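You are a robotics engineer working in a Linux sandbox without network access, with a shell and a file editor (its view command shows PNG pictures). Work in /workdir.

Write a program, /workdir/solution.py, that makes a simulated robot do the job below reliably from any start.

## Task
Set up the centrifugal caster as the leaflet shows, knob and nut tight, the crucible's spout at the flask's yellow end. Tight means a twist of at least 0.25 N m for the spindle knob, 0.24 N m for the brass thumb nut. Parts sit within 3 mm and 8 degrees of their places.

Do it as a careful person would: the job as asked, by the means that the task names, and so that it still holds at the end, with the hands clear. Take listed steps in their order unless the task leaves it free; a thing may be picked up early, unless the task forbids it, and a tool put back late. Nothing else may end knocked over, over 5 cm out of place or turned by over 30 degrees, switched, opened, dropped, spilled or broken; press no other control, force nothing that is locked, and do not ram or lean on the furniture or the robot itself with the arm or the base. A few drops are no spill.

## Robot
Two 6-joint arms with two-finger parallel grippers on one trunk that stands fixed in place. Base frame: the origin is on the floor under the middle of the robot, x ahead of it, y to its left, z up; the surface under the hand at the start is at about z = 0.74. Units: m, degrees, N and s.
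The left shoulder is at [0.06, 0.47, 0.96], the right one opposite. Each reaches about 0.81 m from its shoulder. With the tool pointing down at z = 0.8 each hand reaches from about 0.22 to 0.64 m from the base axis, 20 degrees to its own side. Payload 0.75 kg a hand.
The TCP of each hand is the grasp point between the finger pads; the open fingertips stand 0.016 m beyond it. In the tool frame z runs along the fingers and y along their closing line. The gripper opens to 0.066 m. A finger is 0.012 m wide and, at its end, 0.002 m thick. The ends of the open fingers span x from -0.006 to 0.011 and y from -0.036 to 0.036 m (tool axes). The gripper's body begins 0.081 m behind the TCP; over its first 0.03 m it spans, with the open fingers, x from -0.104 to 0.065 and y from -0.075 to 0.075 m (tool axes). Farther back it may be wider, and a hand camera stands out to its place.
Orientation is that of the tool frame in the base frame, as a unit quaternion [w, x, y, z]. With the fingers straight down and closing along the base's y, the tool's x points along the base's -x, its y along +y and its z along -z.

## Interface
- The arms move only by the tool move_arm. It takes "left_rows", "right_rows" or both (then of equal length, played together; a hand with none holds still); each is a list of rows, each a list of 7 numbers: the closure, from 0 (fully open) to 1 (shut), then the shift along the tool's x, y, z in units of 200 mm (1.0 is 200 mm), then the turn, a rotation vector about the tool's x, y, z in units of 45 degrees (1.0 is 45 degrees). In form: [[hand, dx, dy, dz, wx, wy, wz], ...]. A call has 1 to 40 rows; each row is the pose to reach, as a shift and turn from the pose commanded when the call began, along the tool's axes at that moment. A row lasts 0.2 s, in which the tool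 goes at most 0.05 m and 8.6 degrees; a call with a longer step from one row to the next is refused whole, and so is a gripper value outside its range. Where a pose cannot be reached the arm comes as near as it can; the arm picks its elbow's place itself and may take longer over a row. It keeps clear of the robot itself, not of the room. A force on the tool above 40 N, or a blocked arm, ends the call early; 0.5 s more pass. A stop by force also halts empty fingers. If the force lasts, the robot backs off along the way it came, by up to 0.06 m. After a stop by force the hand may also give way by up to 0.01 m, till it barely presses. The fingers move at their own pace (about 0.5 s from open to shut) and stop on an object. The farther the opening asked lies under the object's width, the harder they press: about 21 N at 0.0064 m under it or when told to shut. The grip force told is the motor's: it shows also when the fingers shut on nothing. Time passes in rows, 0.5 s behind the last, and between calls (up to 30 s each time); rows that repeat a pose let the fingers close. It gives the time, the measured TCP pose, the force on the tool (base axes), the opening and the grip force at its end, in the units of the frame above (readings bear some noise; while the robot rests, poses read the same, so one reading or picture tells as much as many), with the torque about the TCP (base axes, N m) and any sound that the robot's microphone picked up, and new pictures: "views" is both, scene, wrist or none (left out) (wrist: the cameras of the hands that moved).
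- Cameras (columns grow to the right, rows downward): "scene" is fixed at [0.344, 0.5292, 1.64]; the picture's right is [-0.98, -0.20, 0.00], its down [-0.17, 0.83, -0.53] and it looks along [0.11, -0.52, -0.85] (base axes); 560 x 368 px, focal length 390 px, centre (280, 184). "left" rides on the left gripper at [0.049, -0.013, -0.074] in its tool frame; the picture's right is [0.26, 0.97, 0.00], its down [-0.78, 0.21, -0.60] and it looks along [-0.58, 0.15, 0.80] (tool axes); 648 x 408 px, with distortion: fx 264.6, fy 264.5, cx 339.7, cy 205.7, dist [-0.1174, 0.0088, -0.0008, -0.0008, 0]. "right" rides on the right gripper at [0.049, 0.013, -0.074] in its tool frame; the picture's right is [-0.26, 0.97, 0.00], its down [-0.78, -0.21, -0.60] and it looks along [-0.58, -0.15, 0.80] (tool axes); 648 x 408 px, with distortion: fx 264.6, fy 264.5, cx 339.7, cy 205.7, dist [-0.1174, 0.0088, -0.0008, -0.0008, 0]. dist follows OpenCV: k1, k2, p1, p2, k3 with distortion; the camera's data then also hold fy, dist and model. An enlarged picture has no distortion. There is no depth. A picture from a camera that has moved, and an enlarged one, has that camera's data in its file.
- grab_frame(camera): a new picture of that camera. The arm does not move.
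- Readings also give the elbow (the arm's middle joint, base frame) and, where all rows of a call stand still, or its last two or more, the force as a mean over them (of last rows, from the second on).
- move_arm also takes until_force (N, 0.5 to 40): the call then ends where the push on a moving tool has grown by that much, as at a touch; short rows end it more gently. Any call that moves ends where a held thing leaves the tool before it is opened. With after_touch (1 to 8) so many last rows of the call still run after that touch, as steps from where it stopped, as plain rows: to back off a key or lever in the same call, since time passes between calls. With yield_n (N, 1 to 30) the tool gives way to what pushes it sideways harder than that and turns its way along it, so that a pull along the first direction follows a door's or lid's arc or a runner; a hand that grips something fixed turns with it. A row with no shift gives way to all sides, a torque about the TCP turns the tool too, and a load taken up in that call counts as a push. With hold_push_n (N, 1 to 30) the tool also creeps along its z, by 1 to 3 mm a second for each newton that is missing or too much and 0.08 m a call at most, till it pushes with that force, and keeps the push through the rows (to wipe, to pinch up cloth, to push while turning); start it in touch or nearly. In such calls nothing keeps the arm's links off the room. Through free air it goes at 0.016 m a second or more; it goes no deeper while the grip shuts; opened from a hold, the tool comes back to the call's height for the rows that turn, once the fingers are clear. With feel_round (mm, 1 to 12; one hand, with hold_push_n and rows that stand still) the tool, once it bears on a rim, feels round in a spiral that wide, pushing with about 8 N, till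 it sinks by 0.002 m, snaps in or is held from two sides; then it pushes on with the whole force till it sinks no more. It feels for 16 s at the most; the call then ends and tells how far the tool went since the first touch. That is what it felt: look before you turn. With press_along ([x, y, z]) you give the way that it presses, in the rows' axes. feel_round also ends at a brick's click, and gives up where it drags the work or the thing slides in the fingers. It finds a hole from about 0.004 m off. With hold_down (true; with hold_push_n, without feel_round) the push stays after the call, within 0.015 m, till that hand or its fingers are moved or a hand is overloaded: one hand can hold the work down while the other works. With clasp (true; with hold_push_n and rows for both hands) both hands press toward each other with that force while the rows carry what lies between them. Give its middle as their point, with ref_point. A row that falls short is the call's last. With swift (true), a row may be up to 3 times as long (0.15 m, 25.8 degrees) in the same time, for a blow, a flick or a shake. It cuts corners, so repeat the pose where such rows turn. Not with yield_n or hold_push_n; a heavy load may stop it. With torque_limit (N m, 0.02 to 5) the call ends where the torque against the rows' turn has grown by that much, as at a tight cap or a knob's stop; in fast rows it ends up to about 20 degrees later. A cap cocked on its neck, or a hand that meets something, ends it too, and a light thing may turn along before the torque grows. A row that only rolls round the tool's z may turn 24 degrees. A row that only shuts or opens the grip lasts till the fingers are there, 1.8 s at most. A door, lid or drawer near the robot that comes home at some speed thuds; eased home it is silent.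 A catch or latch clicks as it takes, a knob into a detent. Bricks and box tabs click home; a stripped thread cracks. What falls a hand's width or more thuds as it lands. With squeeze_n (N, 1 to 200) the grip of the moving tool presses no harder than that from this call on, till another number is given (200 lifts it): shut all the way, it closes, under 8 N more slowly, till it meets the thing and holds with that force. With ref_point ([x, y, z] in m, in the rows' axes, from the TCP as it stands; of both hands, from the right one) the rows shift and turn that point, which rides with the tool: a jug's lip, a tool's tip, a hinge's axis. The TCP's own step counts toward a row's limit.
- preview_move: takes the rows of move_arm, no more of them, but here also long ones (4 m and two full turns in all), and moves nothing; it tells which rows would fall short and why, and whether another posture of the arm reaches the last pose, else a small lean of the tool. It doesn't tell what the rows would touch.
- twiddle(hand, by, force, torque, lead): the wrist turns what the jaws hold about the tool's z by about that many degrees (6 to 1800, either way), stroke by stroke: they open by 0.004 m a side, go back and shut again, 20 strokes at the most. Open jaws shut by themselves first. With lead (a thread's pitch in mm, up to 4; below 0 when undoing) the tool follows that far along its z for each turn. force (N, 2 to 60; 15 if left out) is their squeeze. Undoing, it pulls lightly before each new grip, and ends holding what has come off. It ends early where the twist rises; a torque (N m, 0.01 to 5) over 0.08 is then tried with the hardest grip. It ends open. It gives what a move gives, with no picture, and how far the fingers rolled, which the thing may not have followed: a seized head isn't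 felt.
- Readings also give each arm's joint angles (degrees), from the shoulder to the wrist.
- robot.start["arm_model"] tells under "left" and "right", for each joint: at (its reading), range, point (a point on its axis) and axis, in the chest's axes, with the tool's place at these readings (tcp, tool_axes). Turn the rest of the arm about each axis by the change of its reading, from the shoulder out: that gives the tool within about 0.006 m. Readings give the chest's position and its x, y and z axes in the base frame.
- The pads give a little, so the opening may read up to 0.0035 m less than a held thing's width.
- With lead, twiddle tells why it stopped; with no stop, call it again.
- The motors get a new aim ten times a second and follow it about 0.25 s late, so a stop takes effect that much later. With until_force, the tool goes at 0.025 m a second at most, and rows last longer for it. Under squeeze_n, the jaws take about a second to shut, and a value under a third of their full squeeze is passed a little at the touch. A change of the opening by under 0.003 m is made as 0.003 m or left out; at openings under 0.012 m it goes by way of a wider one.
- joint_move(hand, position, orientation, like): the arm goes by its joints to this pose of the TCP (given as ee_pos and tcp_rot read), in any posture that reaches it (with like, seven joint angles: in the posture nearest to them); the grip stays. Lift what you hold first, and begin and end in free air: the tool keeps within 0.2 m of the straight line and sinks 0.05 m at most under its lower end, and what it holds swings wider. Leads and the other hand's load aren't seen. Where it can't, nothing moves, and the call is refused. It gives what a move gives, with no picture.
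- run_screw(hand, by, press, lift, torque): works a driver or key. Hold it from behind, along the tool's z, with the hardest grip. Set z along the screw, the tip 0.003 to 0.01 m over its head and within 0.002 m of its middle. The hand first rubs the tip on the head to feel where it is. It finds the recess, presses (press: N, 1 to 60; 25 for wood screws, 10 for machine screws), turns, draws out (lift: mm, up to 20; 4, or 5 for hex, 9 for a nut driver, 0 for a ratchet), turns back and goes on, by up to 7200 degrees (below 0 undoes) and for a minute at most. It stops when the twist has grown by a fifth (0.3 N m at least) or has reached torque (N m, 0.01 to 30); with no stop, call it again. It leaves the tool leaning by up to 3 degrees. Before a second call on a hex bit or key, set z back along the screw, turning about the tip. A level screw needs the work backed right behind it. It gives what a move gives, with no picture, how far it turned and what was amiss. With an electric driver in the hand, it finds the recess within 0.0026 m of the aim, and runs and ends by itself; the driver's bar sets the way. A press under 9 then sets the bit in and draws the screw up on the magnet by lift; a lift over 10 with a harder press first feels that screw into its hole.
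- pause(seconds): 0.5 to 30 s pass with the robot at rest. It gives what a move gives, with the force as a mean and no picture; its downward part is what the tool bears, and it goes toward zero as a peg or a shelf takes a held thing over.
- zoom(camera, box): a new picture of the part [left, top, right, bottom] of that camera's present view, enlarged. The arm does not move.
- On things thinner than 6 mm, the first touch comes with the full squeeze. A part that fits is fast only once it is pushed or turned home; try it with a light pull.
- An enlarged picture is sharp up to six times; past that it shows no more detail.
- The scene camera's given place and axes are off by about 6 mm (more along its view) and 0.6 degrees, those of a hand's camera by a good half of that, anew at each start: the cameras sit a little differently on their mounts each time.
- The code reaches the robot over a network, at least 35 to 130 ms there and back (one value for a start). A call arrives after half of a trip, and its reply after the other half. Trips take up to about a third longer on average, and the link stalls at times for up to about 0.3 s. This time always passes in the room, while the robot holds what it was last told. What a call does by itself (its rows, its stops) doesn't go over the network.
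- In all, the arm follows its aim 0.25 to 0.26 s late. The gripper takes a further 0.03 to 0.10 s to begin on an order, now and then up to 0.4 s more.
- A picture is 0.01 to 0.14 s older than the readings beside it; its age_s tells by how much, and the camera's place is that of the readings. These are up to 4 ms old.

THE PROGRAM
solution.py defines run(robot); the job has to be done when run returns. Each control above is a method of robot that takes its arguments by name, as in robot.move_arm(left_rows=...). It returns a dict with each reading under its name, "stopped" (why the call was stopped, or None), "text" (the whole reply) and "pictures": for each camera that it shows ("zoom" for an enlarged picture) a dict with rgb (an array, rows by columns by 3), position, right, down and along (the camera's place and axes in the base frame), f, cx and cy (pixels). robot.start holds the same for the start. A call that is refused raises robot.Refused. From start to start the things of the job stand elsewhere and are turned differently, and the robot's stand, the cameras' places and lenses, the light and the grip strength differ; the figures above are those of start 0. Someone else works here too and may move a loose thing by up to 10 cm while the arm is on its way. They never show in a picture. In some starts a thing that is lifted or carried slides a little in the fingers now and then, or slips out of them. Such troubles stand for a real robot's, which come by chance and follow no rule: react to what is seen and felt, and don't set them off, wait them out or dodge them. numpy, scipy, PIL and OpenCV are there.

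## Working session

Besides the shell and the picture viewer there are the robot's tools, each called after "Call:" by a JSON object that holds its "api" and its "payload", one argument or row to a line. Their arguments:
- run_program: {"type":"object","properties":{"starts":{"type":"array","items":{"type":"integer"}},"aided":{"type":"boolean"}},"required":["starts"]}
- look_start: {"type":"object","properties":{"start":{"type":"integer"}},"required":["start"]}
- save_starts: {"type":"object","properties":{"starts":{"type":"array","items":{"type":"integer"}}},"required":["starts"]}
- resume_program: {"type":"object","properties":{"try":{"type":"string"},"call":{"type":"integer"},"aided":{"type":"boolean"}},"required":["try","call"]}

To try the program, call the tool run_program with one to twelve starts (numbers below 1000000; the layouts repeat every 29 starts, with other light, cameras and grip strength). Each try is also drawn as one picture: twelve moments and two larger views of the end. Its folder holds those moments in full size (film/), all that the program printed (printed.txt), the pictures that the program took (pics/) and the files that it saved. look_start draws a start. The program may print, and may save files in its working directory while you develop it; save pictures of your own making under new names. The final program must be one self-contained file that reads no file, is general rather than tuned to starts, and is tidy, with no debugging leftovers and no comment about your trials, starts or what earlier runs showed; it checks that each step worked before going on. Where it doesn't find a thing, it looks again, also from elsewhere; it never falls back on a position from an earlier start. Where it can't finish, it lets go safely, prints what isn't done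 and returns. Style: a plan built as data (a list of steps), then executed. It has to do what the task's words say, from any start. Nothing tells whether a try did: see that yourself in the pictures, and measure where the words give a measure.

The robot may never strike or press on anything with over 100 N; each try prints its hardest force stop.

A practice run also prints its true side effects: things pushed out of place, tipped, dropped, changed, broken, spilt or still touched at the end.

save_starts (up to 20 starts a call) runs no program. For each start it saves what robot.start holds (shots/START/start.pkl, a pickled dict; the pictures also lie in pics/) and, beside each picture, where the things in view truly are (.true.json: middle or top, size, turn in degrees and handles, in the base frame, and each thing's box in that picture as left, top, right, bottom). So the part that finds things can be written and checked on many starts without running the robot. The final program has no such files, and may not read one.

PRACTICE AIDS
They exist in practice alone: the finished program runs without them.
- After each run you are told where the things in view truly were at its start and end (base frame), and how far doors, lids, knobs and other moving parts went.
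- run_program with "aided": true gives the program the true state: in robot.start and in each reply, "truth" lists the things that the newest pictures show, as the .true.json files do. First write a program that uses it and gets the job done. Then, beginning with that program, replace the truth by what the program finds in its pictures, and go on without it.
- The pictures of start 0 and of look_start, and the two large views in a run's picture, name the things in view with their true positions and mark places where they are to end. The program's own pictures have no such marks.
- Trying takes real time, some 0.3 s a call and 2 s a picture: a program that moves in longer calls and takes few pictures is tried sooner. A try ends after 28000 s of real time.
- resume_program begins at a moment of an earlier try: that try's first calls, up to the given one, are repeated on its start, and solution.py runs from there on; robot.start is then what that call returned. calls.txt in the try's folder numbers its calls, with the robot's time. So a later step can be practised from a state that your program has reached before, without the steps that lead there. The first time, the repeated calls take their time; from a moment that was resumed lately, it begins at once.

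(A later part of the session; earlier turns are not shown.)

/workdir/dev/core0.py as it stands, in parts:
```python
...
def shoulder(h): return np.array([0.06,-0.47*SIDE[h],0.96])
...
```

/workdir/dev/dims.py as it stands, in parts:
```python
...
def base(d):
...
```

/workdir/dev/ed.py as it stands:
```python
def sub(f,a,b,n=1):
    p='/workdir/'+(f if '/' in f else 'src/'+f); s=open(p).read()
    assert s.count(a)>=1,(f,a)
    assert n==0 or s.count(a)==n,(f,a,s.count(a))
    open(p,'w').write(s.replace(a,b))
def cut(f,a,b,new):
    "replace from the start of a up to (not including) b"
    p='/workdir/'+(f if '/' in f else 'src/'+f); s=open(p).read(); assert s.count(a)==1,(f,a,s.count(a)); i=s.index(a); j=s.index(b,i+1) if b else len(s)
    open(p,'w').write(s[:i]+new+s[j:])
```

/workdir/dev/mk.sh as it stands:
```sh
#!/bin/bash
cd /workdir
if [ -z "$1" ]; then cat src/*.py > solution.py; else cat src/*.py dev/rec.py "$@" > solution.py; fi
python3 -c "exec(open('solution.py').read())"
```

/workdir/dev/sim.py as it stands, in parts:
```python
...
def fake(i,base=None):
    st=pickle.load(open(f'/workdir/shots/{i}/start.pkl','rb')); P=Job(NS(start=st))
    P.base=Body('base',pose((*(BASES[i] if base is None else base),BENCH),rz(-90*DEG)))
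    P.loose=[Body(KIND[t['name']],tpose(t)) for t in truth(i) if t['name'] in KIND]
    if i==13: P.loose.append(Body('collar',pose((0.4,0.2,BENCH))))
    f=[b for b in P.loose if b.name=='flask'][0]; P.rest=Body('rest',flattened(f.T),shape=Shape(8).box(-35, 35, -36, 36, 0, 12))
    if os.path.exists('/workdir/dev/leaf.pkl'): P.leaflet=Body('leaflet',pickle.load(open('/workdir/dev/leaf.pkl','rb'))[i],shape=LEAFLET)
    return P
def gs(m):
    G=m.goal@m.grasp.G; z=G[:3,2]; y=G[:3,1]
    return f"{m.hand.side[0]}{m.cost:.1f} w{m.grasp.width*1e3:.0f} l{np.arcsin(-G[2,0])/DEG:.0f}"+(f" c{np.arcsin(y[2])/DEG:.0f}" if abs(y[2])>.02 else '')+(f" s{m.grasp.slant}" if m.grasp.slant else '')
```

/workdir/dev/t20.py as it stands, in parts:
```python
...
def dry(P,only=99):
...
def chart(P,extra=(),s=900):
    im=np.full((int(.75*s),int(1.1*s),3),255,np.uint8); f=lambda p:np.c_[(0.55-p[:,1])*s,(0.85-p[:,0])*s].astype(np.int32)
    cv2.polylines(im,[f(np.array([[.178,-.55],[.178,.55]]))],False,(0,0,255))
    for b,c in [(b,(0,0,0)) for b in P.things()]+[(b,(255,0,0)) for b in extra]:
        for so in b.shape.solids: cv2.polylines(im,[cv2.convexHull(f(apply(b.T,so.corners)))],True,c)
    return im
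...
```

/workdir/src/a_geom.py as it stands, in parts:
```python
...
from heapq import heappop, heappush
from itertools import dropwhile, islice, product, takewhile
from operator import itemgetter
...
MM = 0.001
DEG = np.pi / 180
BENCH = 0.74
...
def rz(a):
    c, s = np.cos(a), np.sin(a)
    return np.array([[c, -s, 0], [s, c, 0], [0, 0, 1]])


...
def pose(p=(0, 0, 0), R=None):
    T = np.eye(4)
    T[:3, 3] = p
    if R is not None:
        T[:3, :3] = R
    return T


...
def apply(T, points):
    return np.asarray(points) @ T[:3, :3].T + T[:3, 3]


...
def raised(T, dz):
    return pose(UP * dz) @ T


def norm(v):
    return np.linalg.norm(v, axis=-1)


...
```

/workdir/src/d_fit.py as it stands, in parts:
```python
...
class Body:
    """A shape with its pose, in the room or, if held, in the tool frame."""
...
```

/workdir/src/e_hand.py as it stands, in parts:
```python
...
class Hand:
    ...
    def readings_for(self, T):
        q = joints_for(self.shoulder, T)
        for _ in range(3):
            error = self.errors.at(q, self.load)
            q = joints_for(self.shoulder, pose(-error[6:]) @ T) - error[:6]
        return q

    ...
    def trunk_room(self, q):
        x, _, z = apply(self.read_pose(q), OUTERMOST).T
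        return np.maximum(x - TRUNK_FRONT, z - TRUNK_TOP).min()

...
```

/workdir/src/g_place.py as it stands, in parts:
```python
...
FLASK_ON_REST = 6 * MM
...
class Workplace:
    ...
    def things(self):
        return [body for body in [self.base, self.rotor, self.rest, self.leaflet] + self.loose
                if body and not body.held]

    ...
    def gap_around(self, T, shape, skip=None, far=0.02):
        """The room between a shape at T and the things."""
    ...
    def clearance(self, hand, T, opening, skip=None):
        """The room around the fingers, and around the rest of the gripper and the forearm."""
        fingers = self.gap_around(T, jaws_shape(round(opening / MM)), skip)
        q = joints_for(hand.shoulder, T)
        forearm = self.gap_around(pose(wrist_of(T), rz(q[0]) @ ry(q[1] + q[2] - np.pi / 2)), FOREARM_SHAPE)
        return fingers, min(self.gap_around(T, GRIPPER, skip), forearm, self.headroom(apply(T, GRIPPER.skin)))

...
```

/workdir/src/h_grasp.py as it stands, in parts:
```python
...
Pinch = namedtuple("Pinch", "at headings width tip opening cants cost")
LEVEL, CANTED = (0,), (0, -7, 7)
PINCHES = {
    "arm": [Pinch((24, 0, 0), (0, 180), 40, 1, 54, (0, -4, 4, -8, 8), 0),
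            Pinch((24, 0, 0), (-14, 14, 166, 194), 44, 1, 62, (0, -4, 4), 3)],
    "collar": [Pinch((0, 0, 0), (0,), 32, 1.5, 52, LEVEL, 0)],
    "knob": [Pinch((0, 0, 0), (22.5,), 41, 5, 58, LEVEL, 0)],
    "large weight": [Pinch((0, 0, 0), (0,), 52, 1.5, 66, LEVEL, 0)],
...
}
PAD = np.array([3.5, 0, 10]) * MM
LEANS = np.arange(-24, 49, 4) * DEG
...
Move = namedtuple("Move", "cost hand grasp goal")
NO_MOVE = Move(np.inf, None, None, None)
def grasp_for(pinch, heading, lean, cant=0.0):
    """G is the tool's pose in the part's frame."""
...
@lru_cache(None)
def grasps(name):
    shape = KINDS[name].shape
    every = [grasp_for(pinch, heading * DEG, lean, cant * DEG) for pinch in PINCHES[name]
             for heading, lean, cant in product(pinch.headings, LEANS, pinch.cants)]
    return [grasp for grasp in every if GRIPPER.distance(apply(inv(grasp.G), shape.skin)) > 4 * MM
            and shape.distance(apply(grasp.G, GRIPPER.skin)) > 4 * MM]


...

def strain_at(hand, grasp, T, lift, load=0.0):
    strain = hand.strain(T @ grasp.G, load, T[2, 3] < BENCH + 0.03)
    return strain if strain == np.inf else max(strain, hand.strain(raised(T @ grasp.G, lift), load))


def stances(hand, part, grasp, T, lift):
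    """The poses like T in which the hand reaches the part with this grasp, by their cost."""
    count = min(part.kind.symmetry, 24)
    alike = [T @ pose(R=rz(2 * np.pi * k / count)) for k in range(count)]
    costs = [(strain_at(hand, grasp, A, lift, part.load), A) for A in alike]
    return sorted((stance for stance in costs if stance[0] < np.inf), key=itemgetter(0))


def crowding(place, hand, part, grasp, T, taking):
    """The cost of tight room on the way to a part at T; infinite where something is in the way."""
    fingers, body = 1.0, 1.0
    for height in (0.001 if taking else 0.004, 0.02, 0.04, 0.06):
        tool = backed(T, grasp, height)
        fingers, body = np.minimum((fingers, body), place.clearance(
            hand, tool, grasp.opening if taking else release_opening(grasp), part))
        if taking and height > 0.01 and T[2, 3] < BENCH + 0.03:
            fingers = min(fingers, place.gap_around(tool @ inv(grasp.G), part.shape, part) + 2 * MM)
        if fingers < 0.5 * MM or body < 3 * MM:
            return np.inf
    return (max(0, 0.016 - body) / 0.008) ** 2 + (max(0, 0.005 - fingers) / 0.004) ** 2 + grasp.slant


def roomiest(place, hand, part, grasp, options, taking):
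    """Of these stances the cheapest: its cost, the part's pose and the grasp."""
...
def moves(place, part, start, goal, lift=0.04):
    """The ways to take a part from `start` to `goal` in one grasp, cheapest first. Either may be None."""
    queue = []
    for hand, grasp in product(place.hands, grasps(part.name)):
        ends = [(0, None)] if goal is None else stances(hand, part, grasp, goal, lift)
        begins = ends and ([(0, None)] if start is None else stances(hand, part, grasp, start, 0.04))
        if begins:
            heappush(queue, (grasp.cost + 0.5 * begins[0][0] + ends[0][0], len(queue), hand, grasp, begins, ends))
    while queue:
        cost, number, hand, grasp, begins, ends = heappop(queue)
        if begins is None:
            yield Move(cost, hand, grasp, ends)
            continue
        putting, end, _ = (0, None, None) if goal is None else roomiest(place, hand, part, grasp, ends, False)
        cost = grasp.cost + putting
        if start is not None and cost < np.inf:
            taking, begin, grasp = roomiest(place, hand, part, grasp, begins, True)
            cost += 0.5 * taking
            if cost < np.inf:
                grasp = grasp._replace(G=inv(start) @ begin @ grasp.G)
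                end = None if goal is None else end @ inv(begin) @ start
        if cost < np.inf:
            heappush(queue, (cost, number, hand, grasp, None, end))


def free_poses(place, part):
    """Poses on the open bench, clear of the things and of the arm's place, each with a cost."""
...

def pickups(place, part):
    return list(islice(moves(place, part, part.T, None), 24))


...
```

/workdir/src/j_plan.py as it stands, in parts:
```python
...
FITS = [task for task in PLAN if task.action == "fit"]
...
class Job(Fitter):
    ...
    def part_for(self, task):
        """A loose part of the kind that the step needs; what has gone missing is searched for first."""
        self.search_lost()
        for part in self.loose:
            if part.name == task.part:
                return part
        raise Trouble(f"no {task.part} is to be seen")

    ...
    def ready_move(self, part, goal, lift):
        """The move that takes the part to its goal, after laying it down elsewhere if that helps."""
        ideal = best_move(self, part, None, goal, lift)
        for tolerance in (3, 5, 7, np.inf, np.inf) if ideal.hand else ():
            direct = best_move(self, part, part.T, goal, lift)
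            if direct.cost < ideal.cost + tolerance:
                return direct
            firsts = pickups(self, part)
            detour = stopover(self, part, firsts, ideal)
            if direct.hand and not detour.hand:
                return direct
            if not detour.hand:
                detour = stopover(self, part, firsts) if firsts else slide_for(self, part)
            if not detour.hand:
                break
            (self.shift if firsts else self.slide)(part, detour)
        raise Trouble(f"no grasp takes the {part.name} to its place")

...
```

View /workdir/dev/a.png

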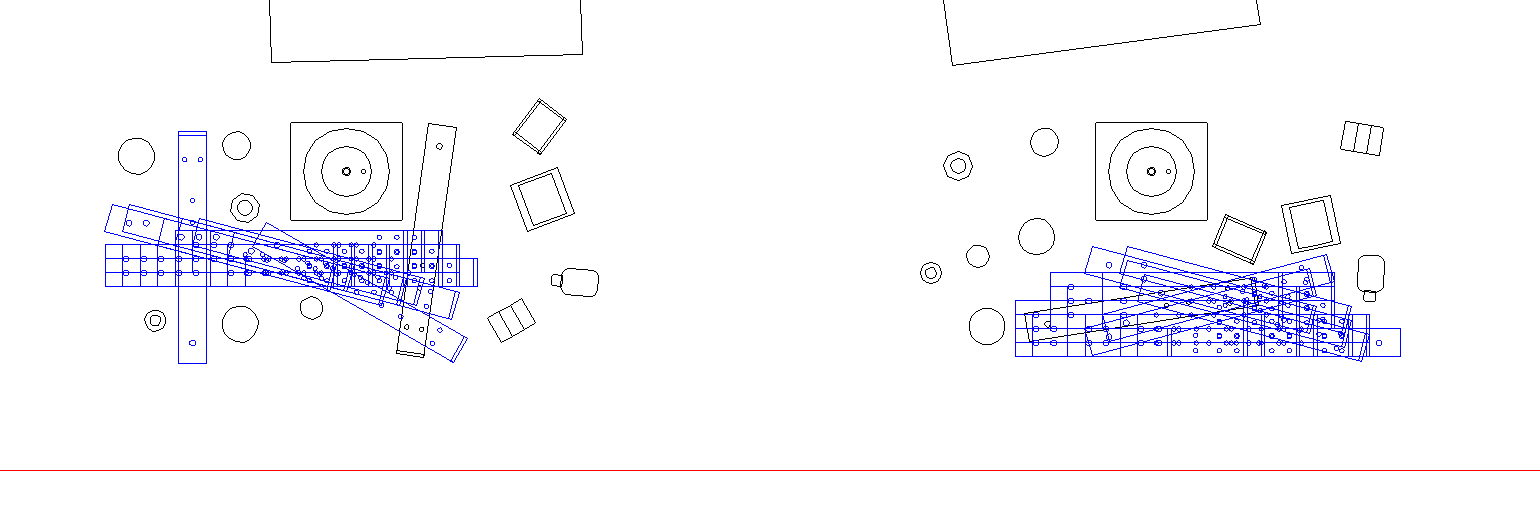

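```bash
cd /workdir && cat > /tmp/p2.py <<'E'
import sys; sys.path.insert(0,'/workdir/dev')
from ed import *
sub('h_grasp.py','''PAD = np.array''','''DRAGS = {"arm": [Pinch((179.5, 0, 50), (0, 180), 40, 35, 54, LEVEL, 2)]}
PAD = np.array''')
sub('h_grasp.py','def grasps(name):','def grasps(name, sliding):')
sub('h_grasp.py','''    every = [grasp_for(pinch, heading * DEG, lean, cant * DEG) for pinch in PINCHES[name]
''','''    every = [grasp_for(pinch, heading * DEG, lean, cant * DEG) for pinch in PINCHES[name] + DRAGS.get(name, []) * sliding
''')
sub('h_grasp.py','grasps(part.name))','grasps(part.name, part.sliding))')
cut('h_grasp.py','def pickups(',None,'''def pickups(place, part, most=24):
    return list(islice(moves(place, part, part.T, None), most))


def stopover(place, part, firsts, then=NO_MOVE, toward=None):
    """The best move, with one of the `firsts` grasps, to a free place: one where the move `then` can begin,
    or one that is nearer to the hand `toward`."""
    options = free_poses(place, part) if firsts else []
    if toward:
        options = [(cost + 20 * abs(norm(T[:2, 3] - toward.shoulder[:2]) - 0.45), T) for cost, T in options
                   if norm((T - part.T)[:3, 3]) > 0.04]
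    elif part.name == "flask" and place.rest:
        options = [(cost + 2, T) for cost, T in options]
        options += [(0, raised(place.rest.T @ pose(R=rz(a)), FLASK_ON_REST)) for a in (0, np.pi)]
    best = NO_MOVE
    for cost, T in sorted(options, key=itemgetter(0)):
        if then.hand and cost < best.cost:
            stands = stances(then.hand, part, then.grasp, T, 0.04)
            stands = [stance for stance in stands if cost + stance[0] < best.cost]
            cost += roomiest(place, then.hand, part, then.grasp, stands, True)[0]
        for taking, hand, grasp, _ in firsts:
            extra = cost + taking - firsts[0].cost
            if extra < best.cost:
                stands = [stance for stance in stances(hand, part, grasp, T, 0.04) if extra + stance[0] < best.cost]
                putting, end, _ = roomiest(place, hand, part, grasp, stands, False)
                best = min(best, Move(extra + putting - 0.3, hand, grasp, end), key=itemgetter(0))
    return best


def slide_for(place, part):
    """The move that slides a part over the bench toward a shoulder, away from the trunk and from other things."""
    def awkward(T):
        at = apply(T, np.array(PINCHES[part.name][0].at) * MM)
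        reach = min(norm(at[:2] - each.shoulder[:2]) for each in place.hands)
        return max(reach, 0.5) + 2 * max(0, 0.29 - at[0]) - place.gap_around(T, part.shape, part)

    def clear(T):
        x, y, _ = T[:3, 3] - place.base.T[:3, 3]
        return (x > -0.22 or T[0, 3] > part.T[0, 3]) and (abs(y) < 0.3 or y * (T - part.T)[1, 3] < 0) \\
            and place.gap_around(T, part.shape, part) > least \\
            and strain_at(hand, grasp, T, 0.04) + crowding(place, hand, part, grasp, T, False) < np.inf

    part.sliding = True
    firsts, best = pickups(place, part), NO_MOVE
    part.sliding, least = False, min(8 * MM, place.gap_around(part.T, part.shape, part) - MM)
    for (cost, hand, grasp, _), way, spin in product(firsts[::6], np.arange(16) * np.pi / 8, (0, -2, 2, -4, 4)):
        pivot, last = (part.T @ grasp.G)[:3, 3], awkward(part.T)
        for distance in np.arange(1, 10) * 0.012:
            T = pose(pivot + rz(way)[:, 0] * distance, rz(spin * distance)) @ pose(-pivot) @ part.T
            if awkward(T) > last - 2 * MM or not clear(T):
                break
            last = awkward(T)
            best = min(best, Move(0.2 * cost + 0.1 * abs(spin) + 100 * last, hand, grasp, T), key=itemgetter(0))
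    return best


''')
cut('j_plan.py','            if not detour.hand:\n                detour = stopover(self, part, firsts) if','            if not detour.hand:\n                break','''            if not detour.hand:
                detour = stopover(self, part, pickups(self, part, 400), ideal)
            if not detour.hand:
                detour = stopover(self, part, firsts, toward=ideal.hand) if firsts else slide_for(self, part)
''')
sub('a_geom.py',', takewhile','')
E
python3 /tmp/p2.py && dev/mk.sh dev/full.py && cd dev && ONLY=1 python3 t20.py 10 19 6 && python3 -c "
from t20 import *
P=fake(5); a=P.part_for(FITS[0]); a.T=pose((0.214,0.002,BENCH),rz(-89*DEG)); t0=time.time(); print(dry(P,1),time.time()-t0)"
```

```text
10 [0.605 0.055] slide <arm r48.3 w40 l16 to [ 0.42 -0.1 ] y172> <arm r10.0 w40 l8 to [ 0.44 -0.15] y120> <arm r9.4 w40 l4 c-4 to [ 0.46 -0.1 ] y-75> <arm r10.0 w40 l4 to [ 0.44 -0.15] y120> <arm r9.4 w40 l4 c-4 to [ 0.46 -0.1 ] y-75> **arm no pick** 19s
19 [0.605 0.005] arm r12.3 w44 l48 c-4; 0s
6 [0.455 0.055] <arm l4.8 w44 l48 c4 to [0.28 0.15] y-105> arm l1.8 w40 l16; 1s
**arm no pick** 2.0120959281921387
```

```bash
cd /workdir && cat > /tmp/p3.py <<'E'
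import sys; sys.path.insert(0,'/workdir/dev')
from ed import *
cut('h_grasp.py','def strain_at(','def crowding','''def strain_at(hand, grasp, T, lift=0.04, load=0.0, taking=False):
    strain = hand.strain(T @ grasp.G, load, taking and T[2, 3] < BENCH + 0.03)
    return strain if strain == np.inf else max(strain, hand.strain(raised(T @ grasp.G, lift), load))


def stances(hand, part, grasp, T, taking, lift=0.04, below=np.inf):
    """The poses like T in which the hand reaches the part with this grasp, by their cost."""
    count = min(part.kind.symmetry, 24)
    alike = [T @ pose(R=rz(2 * np.pi * k / count)) for k in range(count)]
    costs = [(strain_at(hand, grasp, A, lift, part.load, taking), A) for A in alike]
    return sorted((stance for stance in costs if stance[0] < below), key=itemgetter(0))


''')
sub('h_grasp.py','stances(hand, part, grasp, goal, lift)','stances(hand, part, grasp, goal, False, lift)')
sub('h_grasp.py','stances(hand, part, grasp, start, 0.04)','stances(hand, part, grasp, start, True)')
sub('h_grasp.py','''            stands = stances(then.hand, part, then.grasp, T, 0.04)
            stands = [stance for stance in stands if cost + stance[0] < best.cost]
''','''            stands = stances(then.hand, part, then.grasp, T, True, below=best.cost - cost)
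''')
sub('h_grasp.py','[stance for stance in stances(hand, part, grasp, T, 0.04) if extra + stance[0] < best.cost]','stances(hand, part, grasp, T, False, below=best.cost - extra)')
sub('h_grasp.py','strain_at(hand, grasp, T, 0.04)','strain_at(hand, grasp, T)')
sub('i_skills.py','strain_at(hand, grasp, T, 0.04)','strain_at(hand, grasp, T)')
E
python3 /tmp/p3.py && dev/mk.sh dev/full.py && cd dev && ONLY=1 python3 t20.py 10 && python3 -c "
from t20 import *
P=fake(5); a=P.part_for(FITS[0]); a.T=pose((0.214,0.002,BENCH),rz(-89*DEG)); a.sliding=True
ms=pickups(P,a); print([gs(m._replace(goal=a.T)) for m in ms]); a.sliding=False
print(len(grasps('arm',True)),len(grasps('arm',False)))
m=slide_for(P,a); print(m.cost,m.goal)"
```

```text
10 [0.605 0.055] slide <arm r48.3 w40 l16 to [ 0.42 -0.1 ] y172> <arm r7.7 w40 l24 to [0.46 0.07] y-105> arm l10.3 w44 l48; 6s
[]
407 369
inf None
```

```bash
cd /workdir/dev && python3 -c "
from t20 import *
P=fake(5); a=P.part_for(FITS[0]); a.T=pose((0.214,0.002,BENCH),rz(-89*DEG)); a.sliding=True
for g in grasps('arm',True)[369::4]:
  for h in P.hands:
    T=a.T@g.G; q=h.readings_for(T); print(h.side,(q/DEG).round(),round(h.trunk_room(q),3),strain_at(h,g,a.T),crowding(P,h,a,g,a.T,True),P.clearance(h,T,.054,a))
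" | head -12; grep -n -i trunk /workdir/dev/e*.py | head
```

```text
left [-78.  76.  13.   5. 114.  12.] -0.022 inf 0.0 (0.02, 0.02)
right [ 52.  11. 141.  58.  18.  87.] -0.016 inf 0.0 (0.02, 0.02)
left [-77.  75.  13.   2. 100.  12.] -0.011 inf 0.0 (0.02, 0.02)
right [ 59.  13. 131.   9.  30. 141.] -0.006 inf 0.0 (0.02, 0.02)
left [-76.  74.  13.  -2.  85.  13.] -0.008 inf 0.0 (0.02, 0.02)
right [ 64.  19. 119.  -5.  49. 156.] -0.005 inf 0.0 (0.02, 0.02)
left [-75.  62.  40.  -7.  55.  17.] -0.015 inf 0.0 (0.02, 0.02)
right [ 67.  28. 107. -10.  67. 162.] -0.015 inf 0.0 (0.02, 0.02)
left [-73.  52.  66. -25.  25.  35.] -0.018 inf 0.0 (0.02, 0.02)
right [ 70.  38.  95. -13.  85. 165.] -0.018 inf 0.0 (0.02, 0.02)
left [ -75.   65.   34.   -5.   62. -164.] -0.015 inf 0.0 (0.02, 0.02)
right [ 67.  27. 109.  -9.  63. -19.] -0.015 inf 0.0 (0.02, 0.02)
```

```bash
cd /workdir && cat > /tmp/p4.py <<'E'
import sys; sys.path.insert(0,'/workdir/dev')
from ed import *
sub('h_grasp.py','''DRAGS = {"arm": [Pinch((179.5, 0, 50), (0, 180), 40, 35, 54, LEVEL, 2)]}''','''DRAGS = {"arm": [Pinch((179.5, 0, 0), (90, -90), 5, 22, 24, LEVEL, 2),
                 Pinch((-120, 0, 0), (0, 90, 180, -90), 8, 20, 26, LEVEL, 2)]}''')
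sub('h_grasp.py','''        pivot, last = (part.T @ grasp.G)[:3, 3], awkward(part.T)
        for distance in np.arange(1, 10) * 0.012:
            T = pose(pivot + rz(way)[:, 0] * distance, rz(spin * distance)) @ pose(-pivot) @ part.T
''','''        pivot, last = (part.T @ grasp.G)[:3, 3], awkward(part.T)
        arm = (pivot - apply(part.T, middle)) * (1, 1, 0)
        trail = np.cross(arm, rz(way)[:, 0])[2] / (arm @ arm + 0.008) + spin * (norm(arm) < 0.05)
        for distance in np.arange(1, 10) * 0.012:
            T = pose(pivot + rz(way)[:, 0] * distance, rz(trail * distance)) @ pose(-pivot) @ part.T
''')
sub('h_grasp.py','at = apply(T, np.array(PINCHES[part.name][0].at) * MM)','at = apply(T, middle)')
sub('h_grasp.py','''    part.sliding = True
''','''    part.sliding, middle = True, np.array(PINCHES[part.name][0].at) * MM
''')
E
python3 /tmp/p4.py && dev/mk.sh dev/full.py && cd dev && python3 -c "
from t20 import *
P=fake(5); a=P.part_for(FITS[0]); a.T=T0=pose((0.214,0.002,BENCH),rz(-89*DEG)); t0=time.time(); print(dry(P,1),time.time()-t0); cv2.imwrite('a.png',chart(P,[Body('arm',T0)],700))"
```

```text
slide <arm r58.3 w5 l-4 to [0.23 0.02] y-61> arm r2.4 w40 l28; 5.051561117172241
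```

View /workdir/dev/a.png

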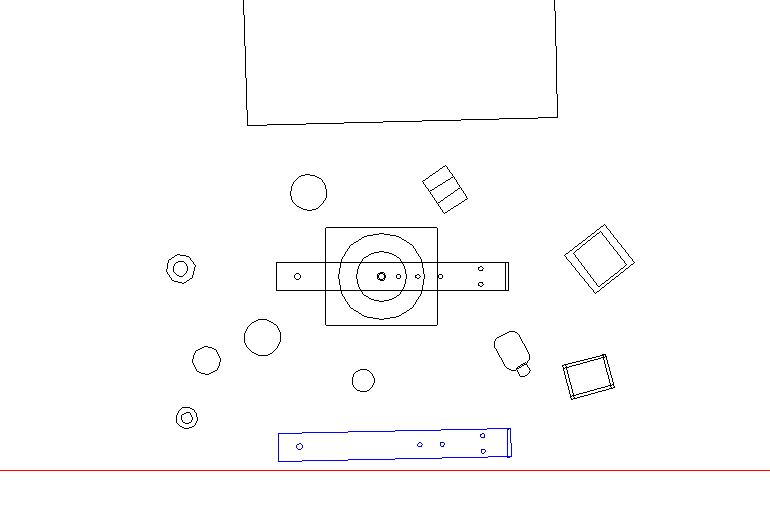

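Call:
{"api": "run_program", "payload": {
  "starts": [5,2,4,7,19,6],
  "aided": true
}}

```text
start 5: the program ran to its end; ended at 1610 s after 1034 calls; force stops 2, the hardest at 40 N; side effects: none; picture: runs/025_start5/film.png
truly, at the start (base frame, m): caster arm middle [0.251, 0.035, 0.773], turned -90.0 degrees; spindle collar middle [0.306, 0.031, 0.745], turned 171.0 degrees; large counterweight middle [0.575, 0.109, 0.746], turned -151.0 degrees; large counterweight middle [0.368, 0.175, 0.746], turned -145.0 degrees; small counterweight middle [0.335, 0.255, 0.746], turned 27.0 degrees; crucible carriage middle [0.312, -0.291, 0.748], turned 105.0 degrees; crucible middle [0.343, -0.185, 0.758], turned -149.0 degrees; flask cradle middle [0.579, -0.086, 0.752], turned -56.0 degrees; plaster flask middle [0.48, -0.307, 0.771], turned -52.0 degrees; spindle knob middle [0.466, 0.292, 0.75], turned -169.0 degrees; brass thumb nut middle [0.253, 0.283, 0.747], turned 53.0 degrees; flask rest middle [0.479, -0.307, 0.746], turned -52.0 degrees; pink wax ring middle [0.35, -0.465, 0.765], turned 0.0 degrees; pink wax ring middle [0.3, -0.465, 0.765], turned 0.0 degrees; pink wax ring middle [0.4, -0.465, 0.765], turned 0.0 degrees; green wax ring middle [0.45, -0.465, 0.764], turned 0.0 degrees
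truly, at the end (base frame, m): caster arm middle [0.456, -0.011, 0.835], turned -89.0 degrees; spindle collar middle [0.455, 0.004, 0.819], turned 166.0 degrees; large counterweight middle [0.454, 0.125, 0.832], turned -157.0 degrees; large counterweight middle [0.454, 0.126, 0.82], turned -120.0 degrees; small counterweight middle [0.454, 0.125, 0.844], turned 15.0 degrees; crucible carriage middle [0.457, -0.062, 0.822], turned -90.0 degrees; crucible middle [0.458, -0.069, 0.84], turned -90.0 degrees; flask cradle middle [0.457, -0.137, 0.826], turned 90.0 degrees; plaster flask middle [0.48, -0.307, 0.771], turned -52.0 degrees; spindle knob middle [0.455, 0.005, 0.834], turned 50.0 degrees; brass thumb nut middle [0.454, 0.125, 0.857], turned -4.0 degrees; flask rest middle [0.479, -0.307, 0.746], turned -52.0 degrees; leaflet middle [0.762, -0.023, 0.873], turned -88.0 degrees; green wax ring middle [0.45, -0.465, 0.764], turned 0.0 degrees; green wax ring middle [0.5, -0.465, 0.764], turned 0.0 degrees; pink wax ring middle [0.4, -0.465, 0.765], turned 0.0 degrees
[72] fit arm: the caster's base does not show as it should
[698] fit crucible: the caster's arm does not show as it should
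[796] fit crucible: the crucible does not sit right
[861] fit crucible: the crucible does not sit right
[925] fit crucible: the crucible does not sit right
[970] fit crucible: the crucible does not sit right
[1034] fit crucible: the crucible does not sit right
RuntimeError: too many troubles

start 2: the program ran to its end; ended at 2017 s after 1356 calls; force stops 0; side effects: none; picture: runs/025_start2/film.png
truly, at the start (base frame, m): caster arm middle [0.284, -0.031, 0.773], turned -94.0 degrees; spindle collar middle [0.316, 0.186, 0.745], turned 69.0 degrees; large counterweight middle [0.529, 0.252, 0.746], turned 173.0 degrees; large counterweight middle [0.636, 0.137, 0.746], turned 3.0 degrees; small counterweight middle [0.522, 0.16, 0.746], turned 54.0 degrees; crucible carriage middle [0.435, -0.234, 0.748], turned 167.0 degrees; crucible middle [0.465, -0.322, 0.758], turned 72.0 degrees; flask cradle middle [0.393, -0.113, 0.752], turned 89.0 degrees; plaster flask middle [0.605, -0.212, 0.771], turned -115.0 degrees; spindle knob middle [0.339, 0.29, 0.75], turned -39.0 degrees; brass thumb nut middle [0.394, 0.182, 0.747], turned 41.0 degrees; pink wax ring middle [0.35, -0.465, 0.765], turned 0.0 degrees; pink wax ring middle [0.4, -0.465, 0.765], turned 0.0 degrees
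truly, at the end (base frame, m): caster arm middle [0.505, -0.011, 0.835], turned -90.0 degrees; spindle collar middle [0.506, 0.004, 0.819], turned -20.0 degrees; large counterweight middle [0.504, 0.125, 0.832], turned -172.0 degrees; large counterweight middle [0.505, 0.125, 0.82], turned -1.0 degrees; small counterweight middle [0.505, 0.125, 0.844], turned 55.0 degrees; crucible carriage middle [0.506, -0.062, 0.822], turned -90.0 degrees; crucible middle [0.507, -0.068, 0.84], turned -89.0 degrees; flask cradle middle [0.507, -0.136, 0.826], turned 90.0 degrees; plaster flask middle [0.605, -0.212, 0.771], turned -115.0 degrees; spindle knob middle [0.505, 0.005, 0.834], turned 135.0 degrees; brass thumb nut middle [0.504, 0.125, 0.857], turned 26.0 degrees; flask rest middle [0.606, -0.212, 0.746], turned -115.0 degrees; leaflet middle [0.817, -0.019, 0.873], turned -89.0 degrees; green wax ring middle [0.5, -0.465, 0.764], turned 0.0 degrees; green wax ring middle [0.55, -0.465, 0.764], turned 0.0 degrees; pink wax ring middle [0.45, -0.465, 0.765], turned 0.0 degrees
[73] make room for arm: the small weight did not stay where it was laid
[722] fit large weight: the large weight is not where it was
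[890] fit large weight: the large weight is not where it was
[1263] fit crucible: the crucible does not sit right
[1303] fit crucible: the crucible does not sit right
[1332] fit crucible: the crucible does not sit right
[1356] fit crucible: the crucible does not sit right
RuntimeError: too many troubles

start 4: the program ran to its end; ended at 1398 s after 845 calls; force stops 0; side effects: none; picture: runs/025_start4/film.png
truly, at the start (base frame, m): caster arm middle [0.244, -0.024, 0.773], turned -98.0 degrees; spindle collar middle [0.446, 0.256, 0.745], turned -66.0 degrees; large counterweight middle [0.471, 0.171, 0.746], turned -82.0 degrees; large counterweight middle [0.347, 0.107, 0.746], turned 145.0 degrees; small counterweight middle [0.37, 0.271, 0.746], turned -114.0 degrees; crucible carriage middle [0.414, -0.223, 0.748], turned 111.0 degrees; crucible middle [0.307, -0.272, 0.758], turned -110.0 degrees; flask cradle middle [0.292, -0.368, 0.752], turned -126.0 degrees; plaster flask middle [0.523, -0.23, 0.771], turned -119.0 degrees; spindle knob middle [0.487, 0.329, 0.75], turned 119.0 degrees; brass thumb nut middle [0.232, 0.291, 0.747], turned -29.0 degrees; flask rest middle [0.524, -0.229, 0.746], turned -119.0 degrees; leaflet middle [0.671, 0.051, 0.873], turned -94.0 degrees; pink wax ring middle [0.35, -0.465, 0.765], turned 0.0 degrees; pink wax ring middle [0.3, -0.465, 0.765], turned 0.0 degrees; pink wax ring middle [0.4, -0.465, 0.765], turned 0.0 degrees
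truly, at the end (base frame, m): caster arm middle [0.455, -0.011, 0.835], turned -90.0 degrees; spindle collar middle [0.456, 0.005, 0.819], turned -142.0 degrees; large counterweight middle [0.455, 0.125, 0.82], turned -77.0 degrees; large counterweight middle [0.455, 0.125, 0.832], turned 143.0 degrees; small counterweight middle [0.455, 0.125, 0.844], turned -130.0 degrees; crucible carriage middle [0.456, -0.062, 0.822], turned 90.0 degrees; crucible middle [0.457, -0.068, 0.84], turned -90.0 degrees; flask cradle middle [0.457, -0.137, 0.826], turned -87.0 degrees; plaster flask middle [0.457, -0.136, 0.848], turned -177.0 degrees; spindle knob middle [0.455, 0.005, 0.834], turned 89.0 degrees; brass thumb nut middle [0.454, 0.125, 0.857], turned 57.0 degrees; pink wax ring middle [0.3, -0.465, 0.765], turned 0.0 degrees; pink wax ring middle [0.35, -0.465, 0.765], turned 0.0 degrees; green wax ring middle [0.3, -0.515, 0.764], turned 0.0 degrees; blue wax ring middle [0.35, -0.515, 0.764], turned 0.0 degrees; pink wax ring middle [0.4, -0.465, 0.765], turned 0.0 degrees
[745] fit crucible: the crucible does not sit right
steps 15/15 calls 845 pics 225 t=1398 real 2749 cpu 59

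start 7: the program ran to its end; ended at 551 s after 346 calls; force stops 0; side effects: caster weight1 is still touched; picture: runs/025_start7/film.png
truly, at the start (base frame, m): caster arm middle [0.305, 0.093, 0.773], turned -89.0 degrees; spindle collar middle [0.363, 0.173, 0.745], turned -86.0 degrees; large counterweight middle [0.561, 0.409, 0.746], turned 46.0 degrees; large counterweight middle [0.589, 0.289, 0.746], turned 45.0 degrees; small counterweight middle [0.394, 0.264, 0.746], turned -91.0 degrees; crucible carriage middle [0.332, -0.126, 0.748], turned 156.0 degrees; crucible middle [0.315, -0.283, 0.758], turned 144.0 degrees; flask cradle middle [0.392, -0.035, 0.752], turned -87.0 degrees; plaster flask middle [0.613, -0.131, 0.771], turned -61.0 degrees; spindle knob middle [0.472, 0.38, 0.75], turned 97.0 degrees; brass thumb nut middle [0.314, 0.369, 0.747], turned -114.0 degrees; flask rest middle [0.613, -0.13, 0.746], turned -61.0 degrees; pink wax ring middle [0.35, -0.365, 0.765], turned 0.0 degrees; pink wax ring middle [0.4, -0.365, 0.765], turned 0.0 degrees; green wax ring middle [0.35, -0.415, 0.764], turned 0.0 degrees; blue wax ring middle [0.4, -0.415, 0.764], turned 0.0 degrees
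truly, at the end (base frame, m): caster arm middle [0.506, 0.089, 0.835], turned -90.0 degrees; spindle collar middle [0.506, 0.106, 0.819], turned -48.0 degrees; large counterweight middle [0.561, 0.409, 0.746], turned 46.0 degrees; large counterweight middle [0.596, 0.296, 1.105], turned -1.0 degrees; small counterweight middle [0.394, 0.264, 0.746], turned -91.0 degrees; crucible carriage middle [0.332, -0.126, 0.748], turned 156.0 degrees; crucible middle [0.315, -0.283, 0.758], turned 144.0 degrees; flask cradle middle [0.392, -0.035, 0.752], turned -87.0 degrees; plaster flask middle [0.613, -0.131, 0.771], turned -61.0 degrees; spindle knob middle [0.505, 0.105, 0.834], turned 63.0 degrees; brass thumb nut middle [0.314, 0.369, 0.747], turned -114.0 degrees; green wax ring middle [0.35, -0.415, 0.764], turned 0.0 degrees; pink wax ring middle [0.35, -0.465, 0.765], turned 0.0 degrees; pink wax ring middle [0.35, -0.365, 0.765], turned 0.0 degrees; blue wax ring middle [0.4, -0.415, 0.764], turned 0.0 degrees; green wax ring middle [0.4, -0.465, 0.764], turned 0.0 degrees
[280] fit large weight: the left hand was held up
[301] fit large weight: the left hand was held up
[316] fit large weight: the left hand was held up
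[326] fit large weight: the left hand was held up
[339] fit large weight: the left hand was held up
steps 6/15 calls 346 pics 103 t=552 real 854 cpu 37

start 19: the program ran to its end; ended at 244 s after 159 calls; force stops 0; side effects: caster arm is still touched; picture: runs/025_start19/film.png
truly, at the start (base frame, m): caster arm middle [0.408, 0.019, 0.773], turned -81.0 degrees; spindle collar middle [0.484, 0.253, 0.745], turned 133.0 degrees; large counterweight middle [0.384, 0.24, 0.746], turned -146.0 degrees; large counterweight middle [0.512, 0.169, 0.746], turned 156.0 degrees; small counterweight middle [0.647, 0.158, 0.746], turned 137.0 degrees; crucible carriage middle [0.508, -0.121, 0.748], turned -113.0 degrees; crucible middle [0.452, -0.308, 0.758], turned 177.0 degrees; flask cradle middle [0.652, -0.296, 0.752], turned 170.0 degrees; plaster flask middle [0.529, -0.223, 0.771], turned -78.0 degrees; spindle knob middle [0.613, 0.281, 0.75], turned -91.0 degrees; brass thumb nut middle [0.46, 0.32, 0.747], turned -85.0 degrees; flask rest middle [0.529, -0.222, 0.746], turned -78.0 degrees
truly, at the end (base frame, m): caster arm middle [0.413, 0.018, 0.793], turned -89.0 degrees; spindle collar middle [0.484, 0.253, 0.745], turned 133.0 degrees; large counterweight middle [0.384, 0.24, 0.746], turned -146.0 degrees; large counterweight middle [0.512, 0.169, 0.746], turned 156.0 degrees; small counterweight middle [0.627, 0.202, 0.746], turned 116.0 degrees; crucible carriage middle [0.368, -0.275, 0.748], turned -180.0 degrees; crucible middle [0.452, -0.308, 0.758], turned 177.0 degrees; flask cradle middle [0.652, -0.296, 0.752], turned 170.0 degrees; plaster flask middle [0.529, -0.223, 0.771], turned -78.0 degrees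; spindle knob middle [0.613, 0.281, 0.75], turned -91.0 degrees; brass thumb nut middle [0.46, 0.32, 0.747], turned -85.0 degrees; flask rest middle [0.529, -0.222, 0.746], turned -78.0 degrees
[104] fit arm: the arm is not where it was
[122] fit arm: the arm does not show in the fingers
steps 2/15 calls 159 pics 70 t=244 real 409 cpu 30

start 6: the program ran to its end; ended at 1607 s after 1030 calls; force stops 0; side effects: none; picture: runs/025_start6/film.png
truly, at the start (base frame, m): caster arm middle [0.586, 0.163, 0.773], turned 105.0 degrees; spindle collar middle [0.383, 0.288, 0.745], turned -11.0 degrees; large counterweight middle [0.274, 0.334, 0.746], turned 65.0 degrees; large counterweight middle [0.532, 0.386, 0.746], turned 99.0 degrees; small counterweight middle [0.334, 0.108, 0.746], turned 14.0 degrees; crucible carriage middle [0.368, -0.093, 0.748], turned 131.0 degrees; crucible middle [0.35, -0.248, 0.758], turned 176.0 degrees; flask cradle middle [0.564, -0.137, 0.752], turned -9.0 degrees; plaster flask middle [0.457, -0.203, 0.771], turned -116.0 degrees; spindle knob middle [0.413, 0.375, 0.75], turned -168.0 degrees; brass thumb nut middle [0.444, 0.302, 0.747], turned 14.0 degrees; flask rest middle [0.457, -0.202, 0.746], turned -116.0 degrees; pink wax ring middle [0.35, -0.415, 0.765], turned 0.0 degrees; pink wax ring middle [0.3, -0.415, 0.765], turned 0.0 degrees; pink wax ring middle [0.4, -0.415, 0.765], turned 0.0 degrees; green wax ring middle [0.45, -0.415, 0.764], turned 0.0 degrees
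truly, at the end (base frame, m): caster arm middle [0.455, 0.039, 0.835], turned -89.0 degrees; large counterweight middle [0.454, 0.174, 0.82], turned 59.0 degrees; large counterweight middle [0.454, 0.174, 0.832], turned 31.0 degrees; small counterweight middle [0.454, 0.174, 0.844], turned 29.0 degrees; crucible carriage middle [0.456, -0.013, 0.822], turned 91.0 degrees; crucible middle [0.458, -0.019, 0.84], turned -89.0 degrees; flask cradle middle [0.457, -0.088, 0.826], turned 90.0 degrees; plaster flask middle [0.457, -0.203, 0.771], turned -116.0 degrees; spindle knob middle [0.455, 0.055, 0.834], turned 68.0 degrees; brass thumb nut middle [0.454, 0.175, 0.857], turned -30.0 degrees; flask rest middle [0.457, -0.202, 0.746], turned -116.0 degrees; leaflet middle [0.763, 0.045, 0.873], turned -90.0 degrees; green wax ring middle [0.45, -0.415, 0.764], turned 0.0 degrees; green wax ring middle [0.5, -0.415, 0.764], turned 0.0 degrees; pink wax ring middle [0.4, -0.415, 0.765], turned 0.0 degrees; pink wax ring middle [0.35, -0.415, 0.765], turned 0.0 degrees
[294] fit large weight: the large weight is not where it was
[602] fit cradle: the right hand was held up
[770] fit crucible: the crucible does not sit right
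[834] fit crucible: the crucible does not sit right
[896] fit crucible: the crucible does not sit right
[959] fit crucible: the crucible does not sit right
[1030] fit crucible: the crucible does not sit right
RuntimeError: too many troubles
```

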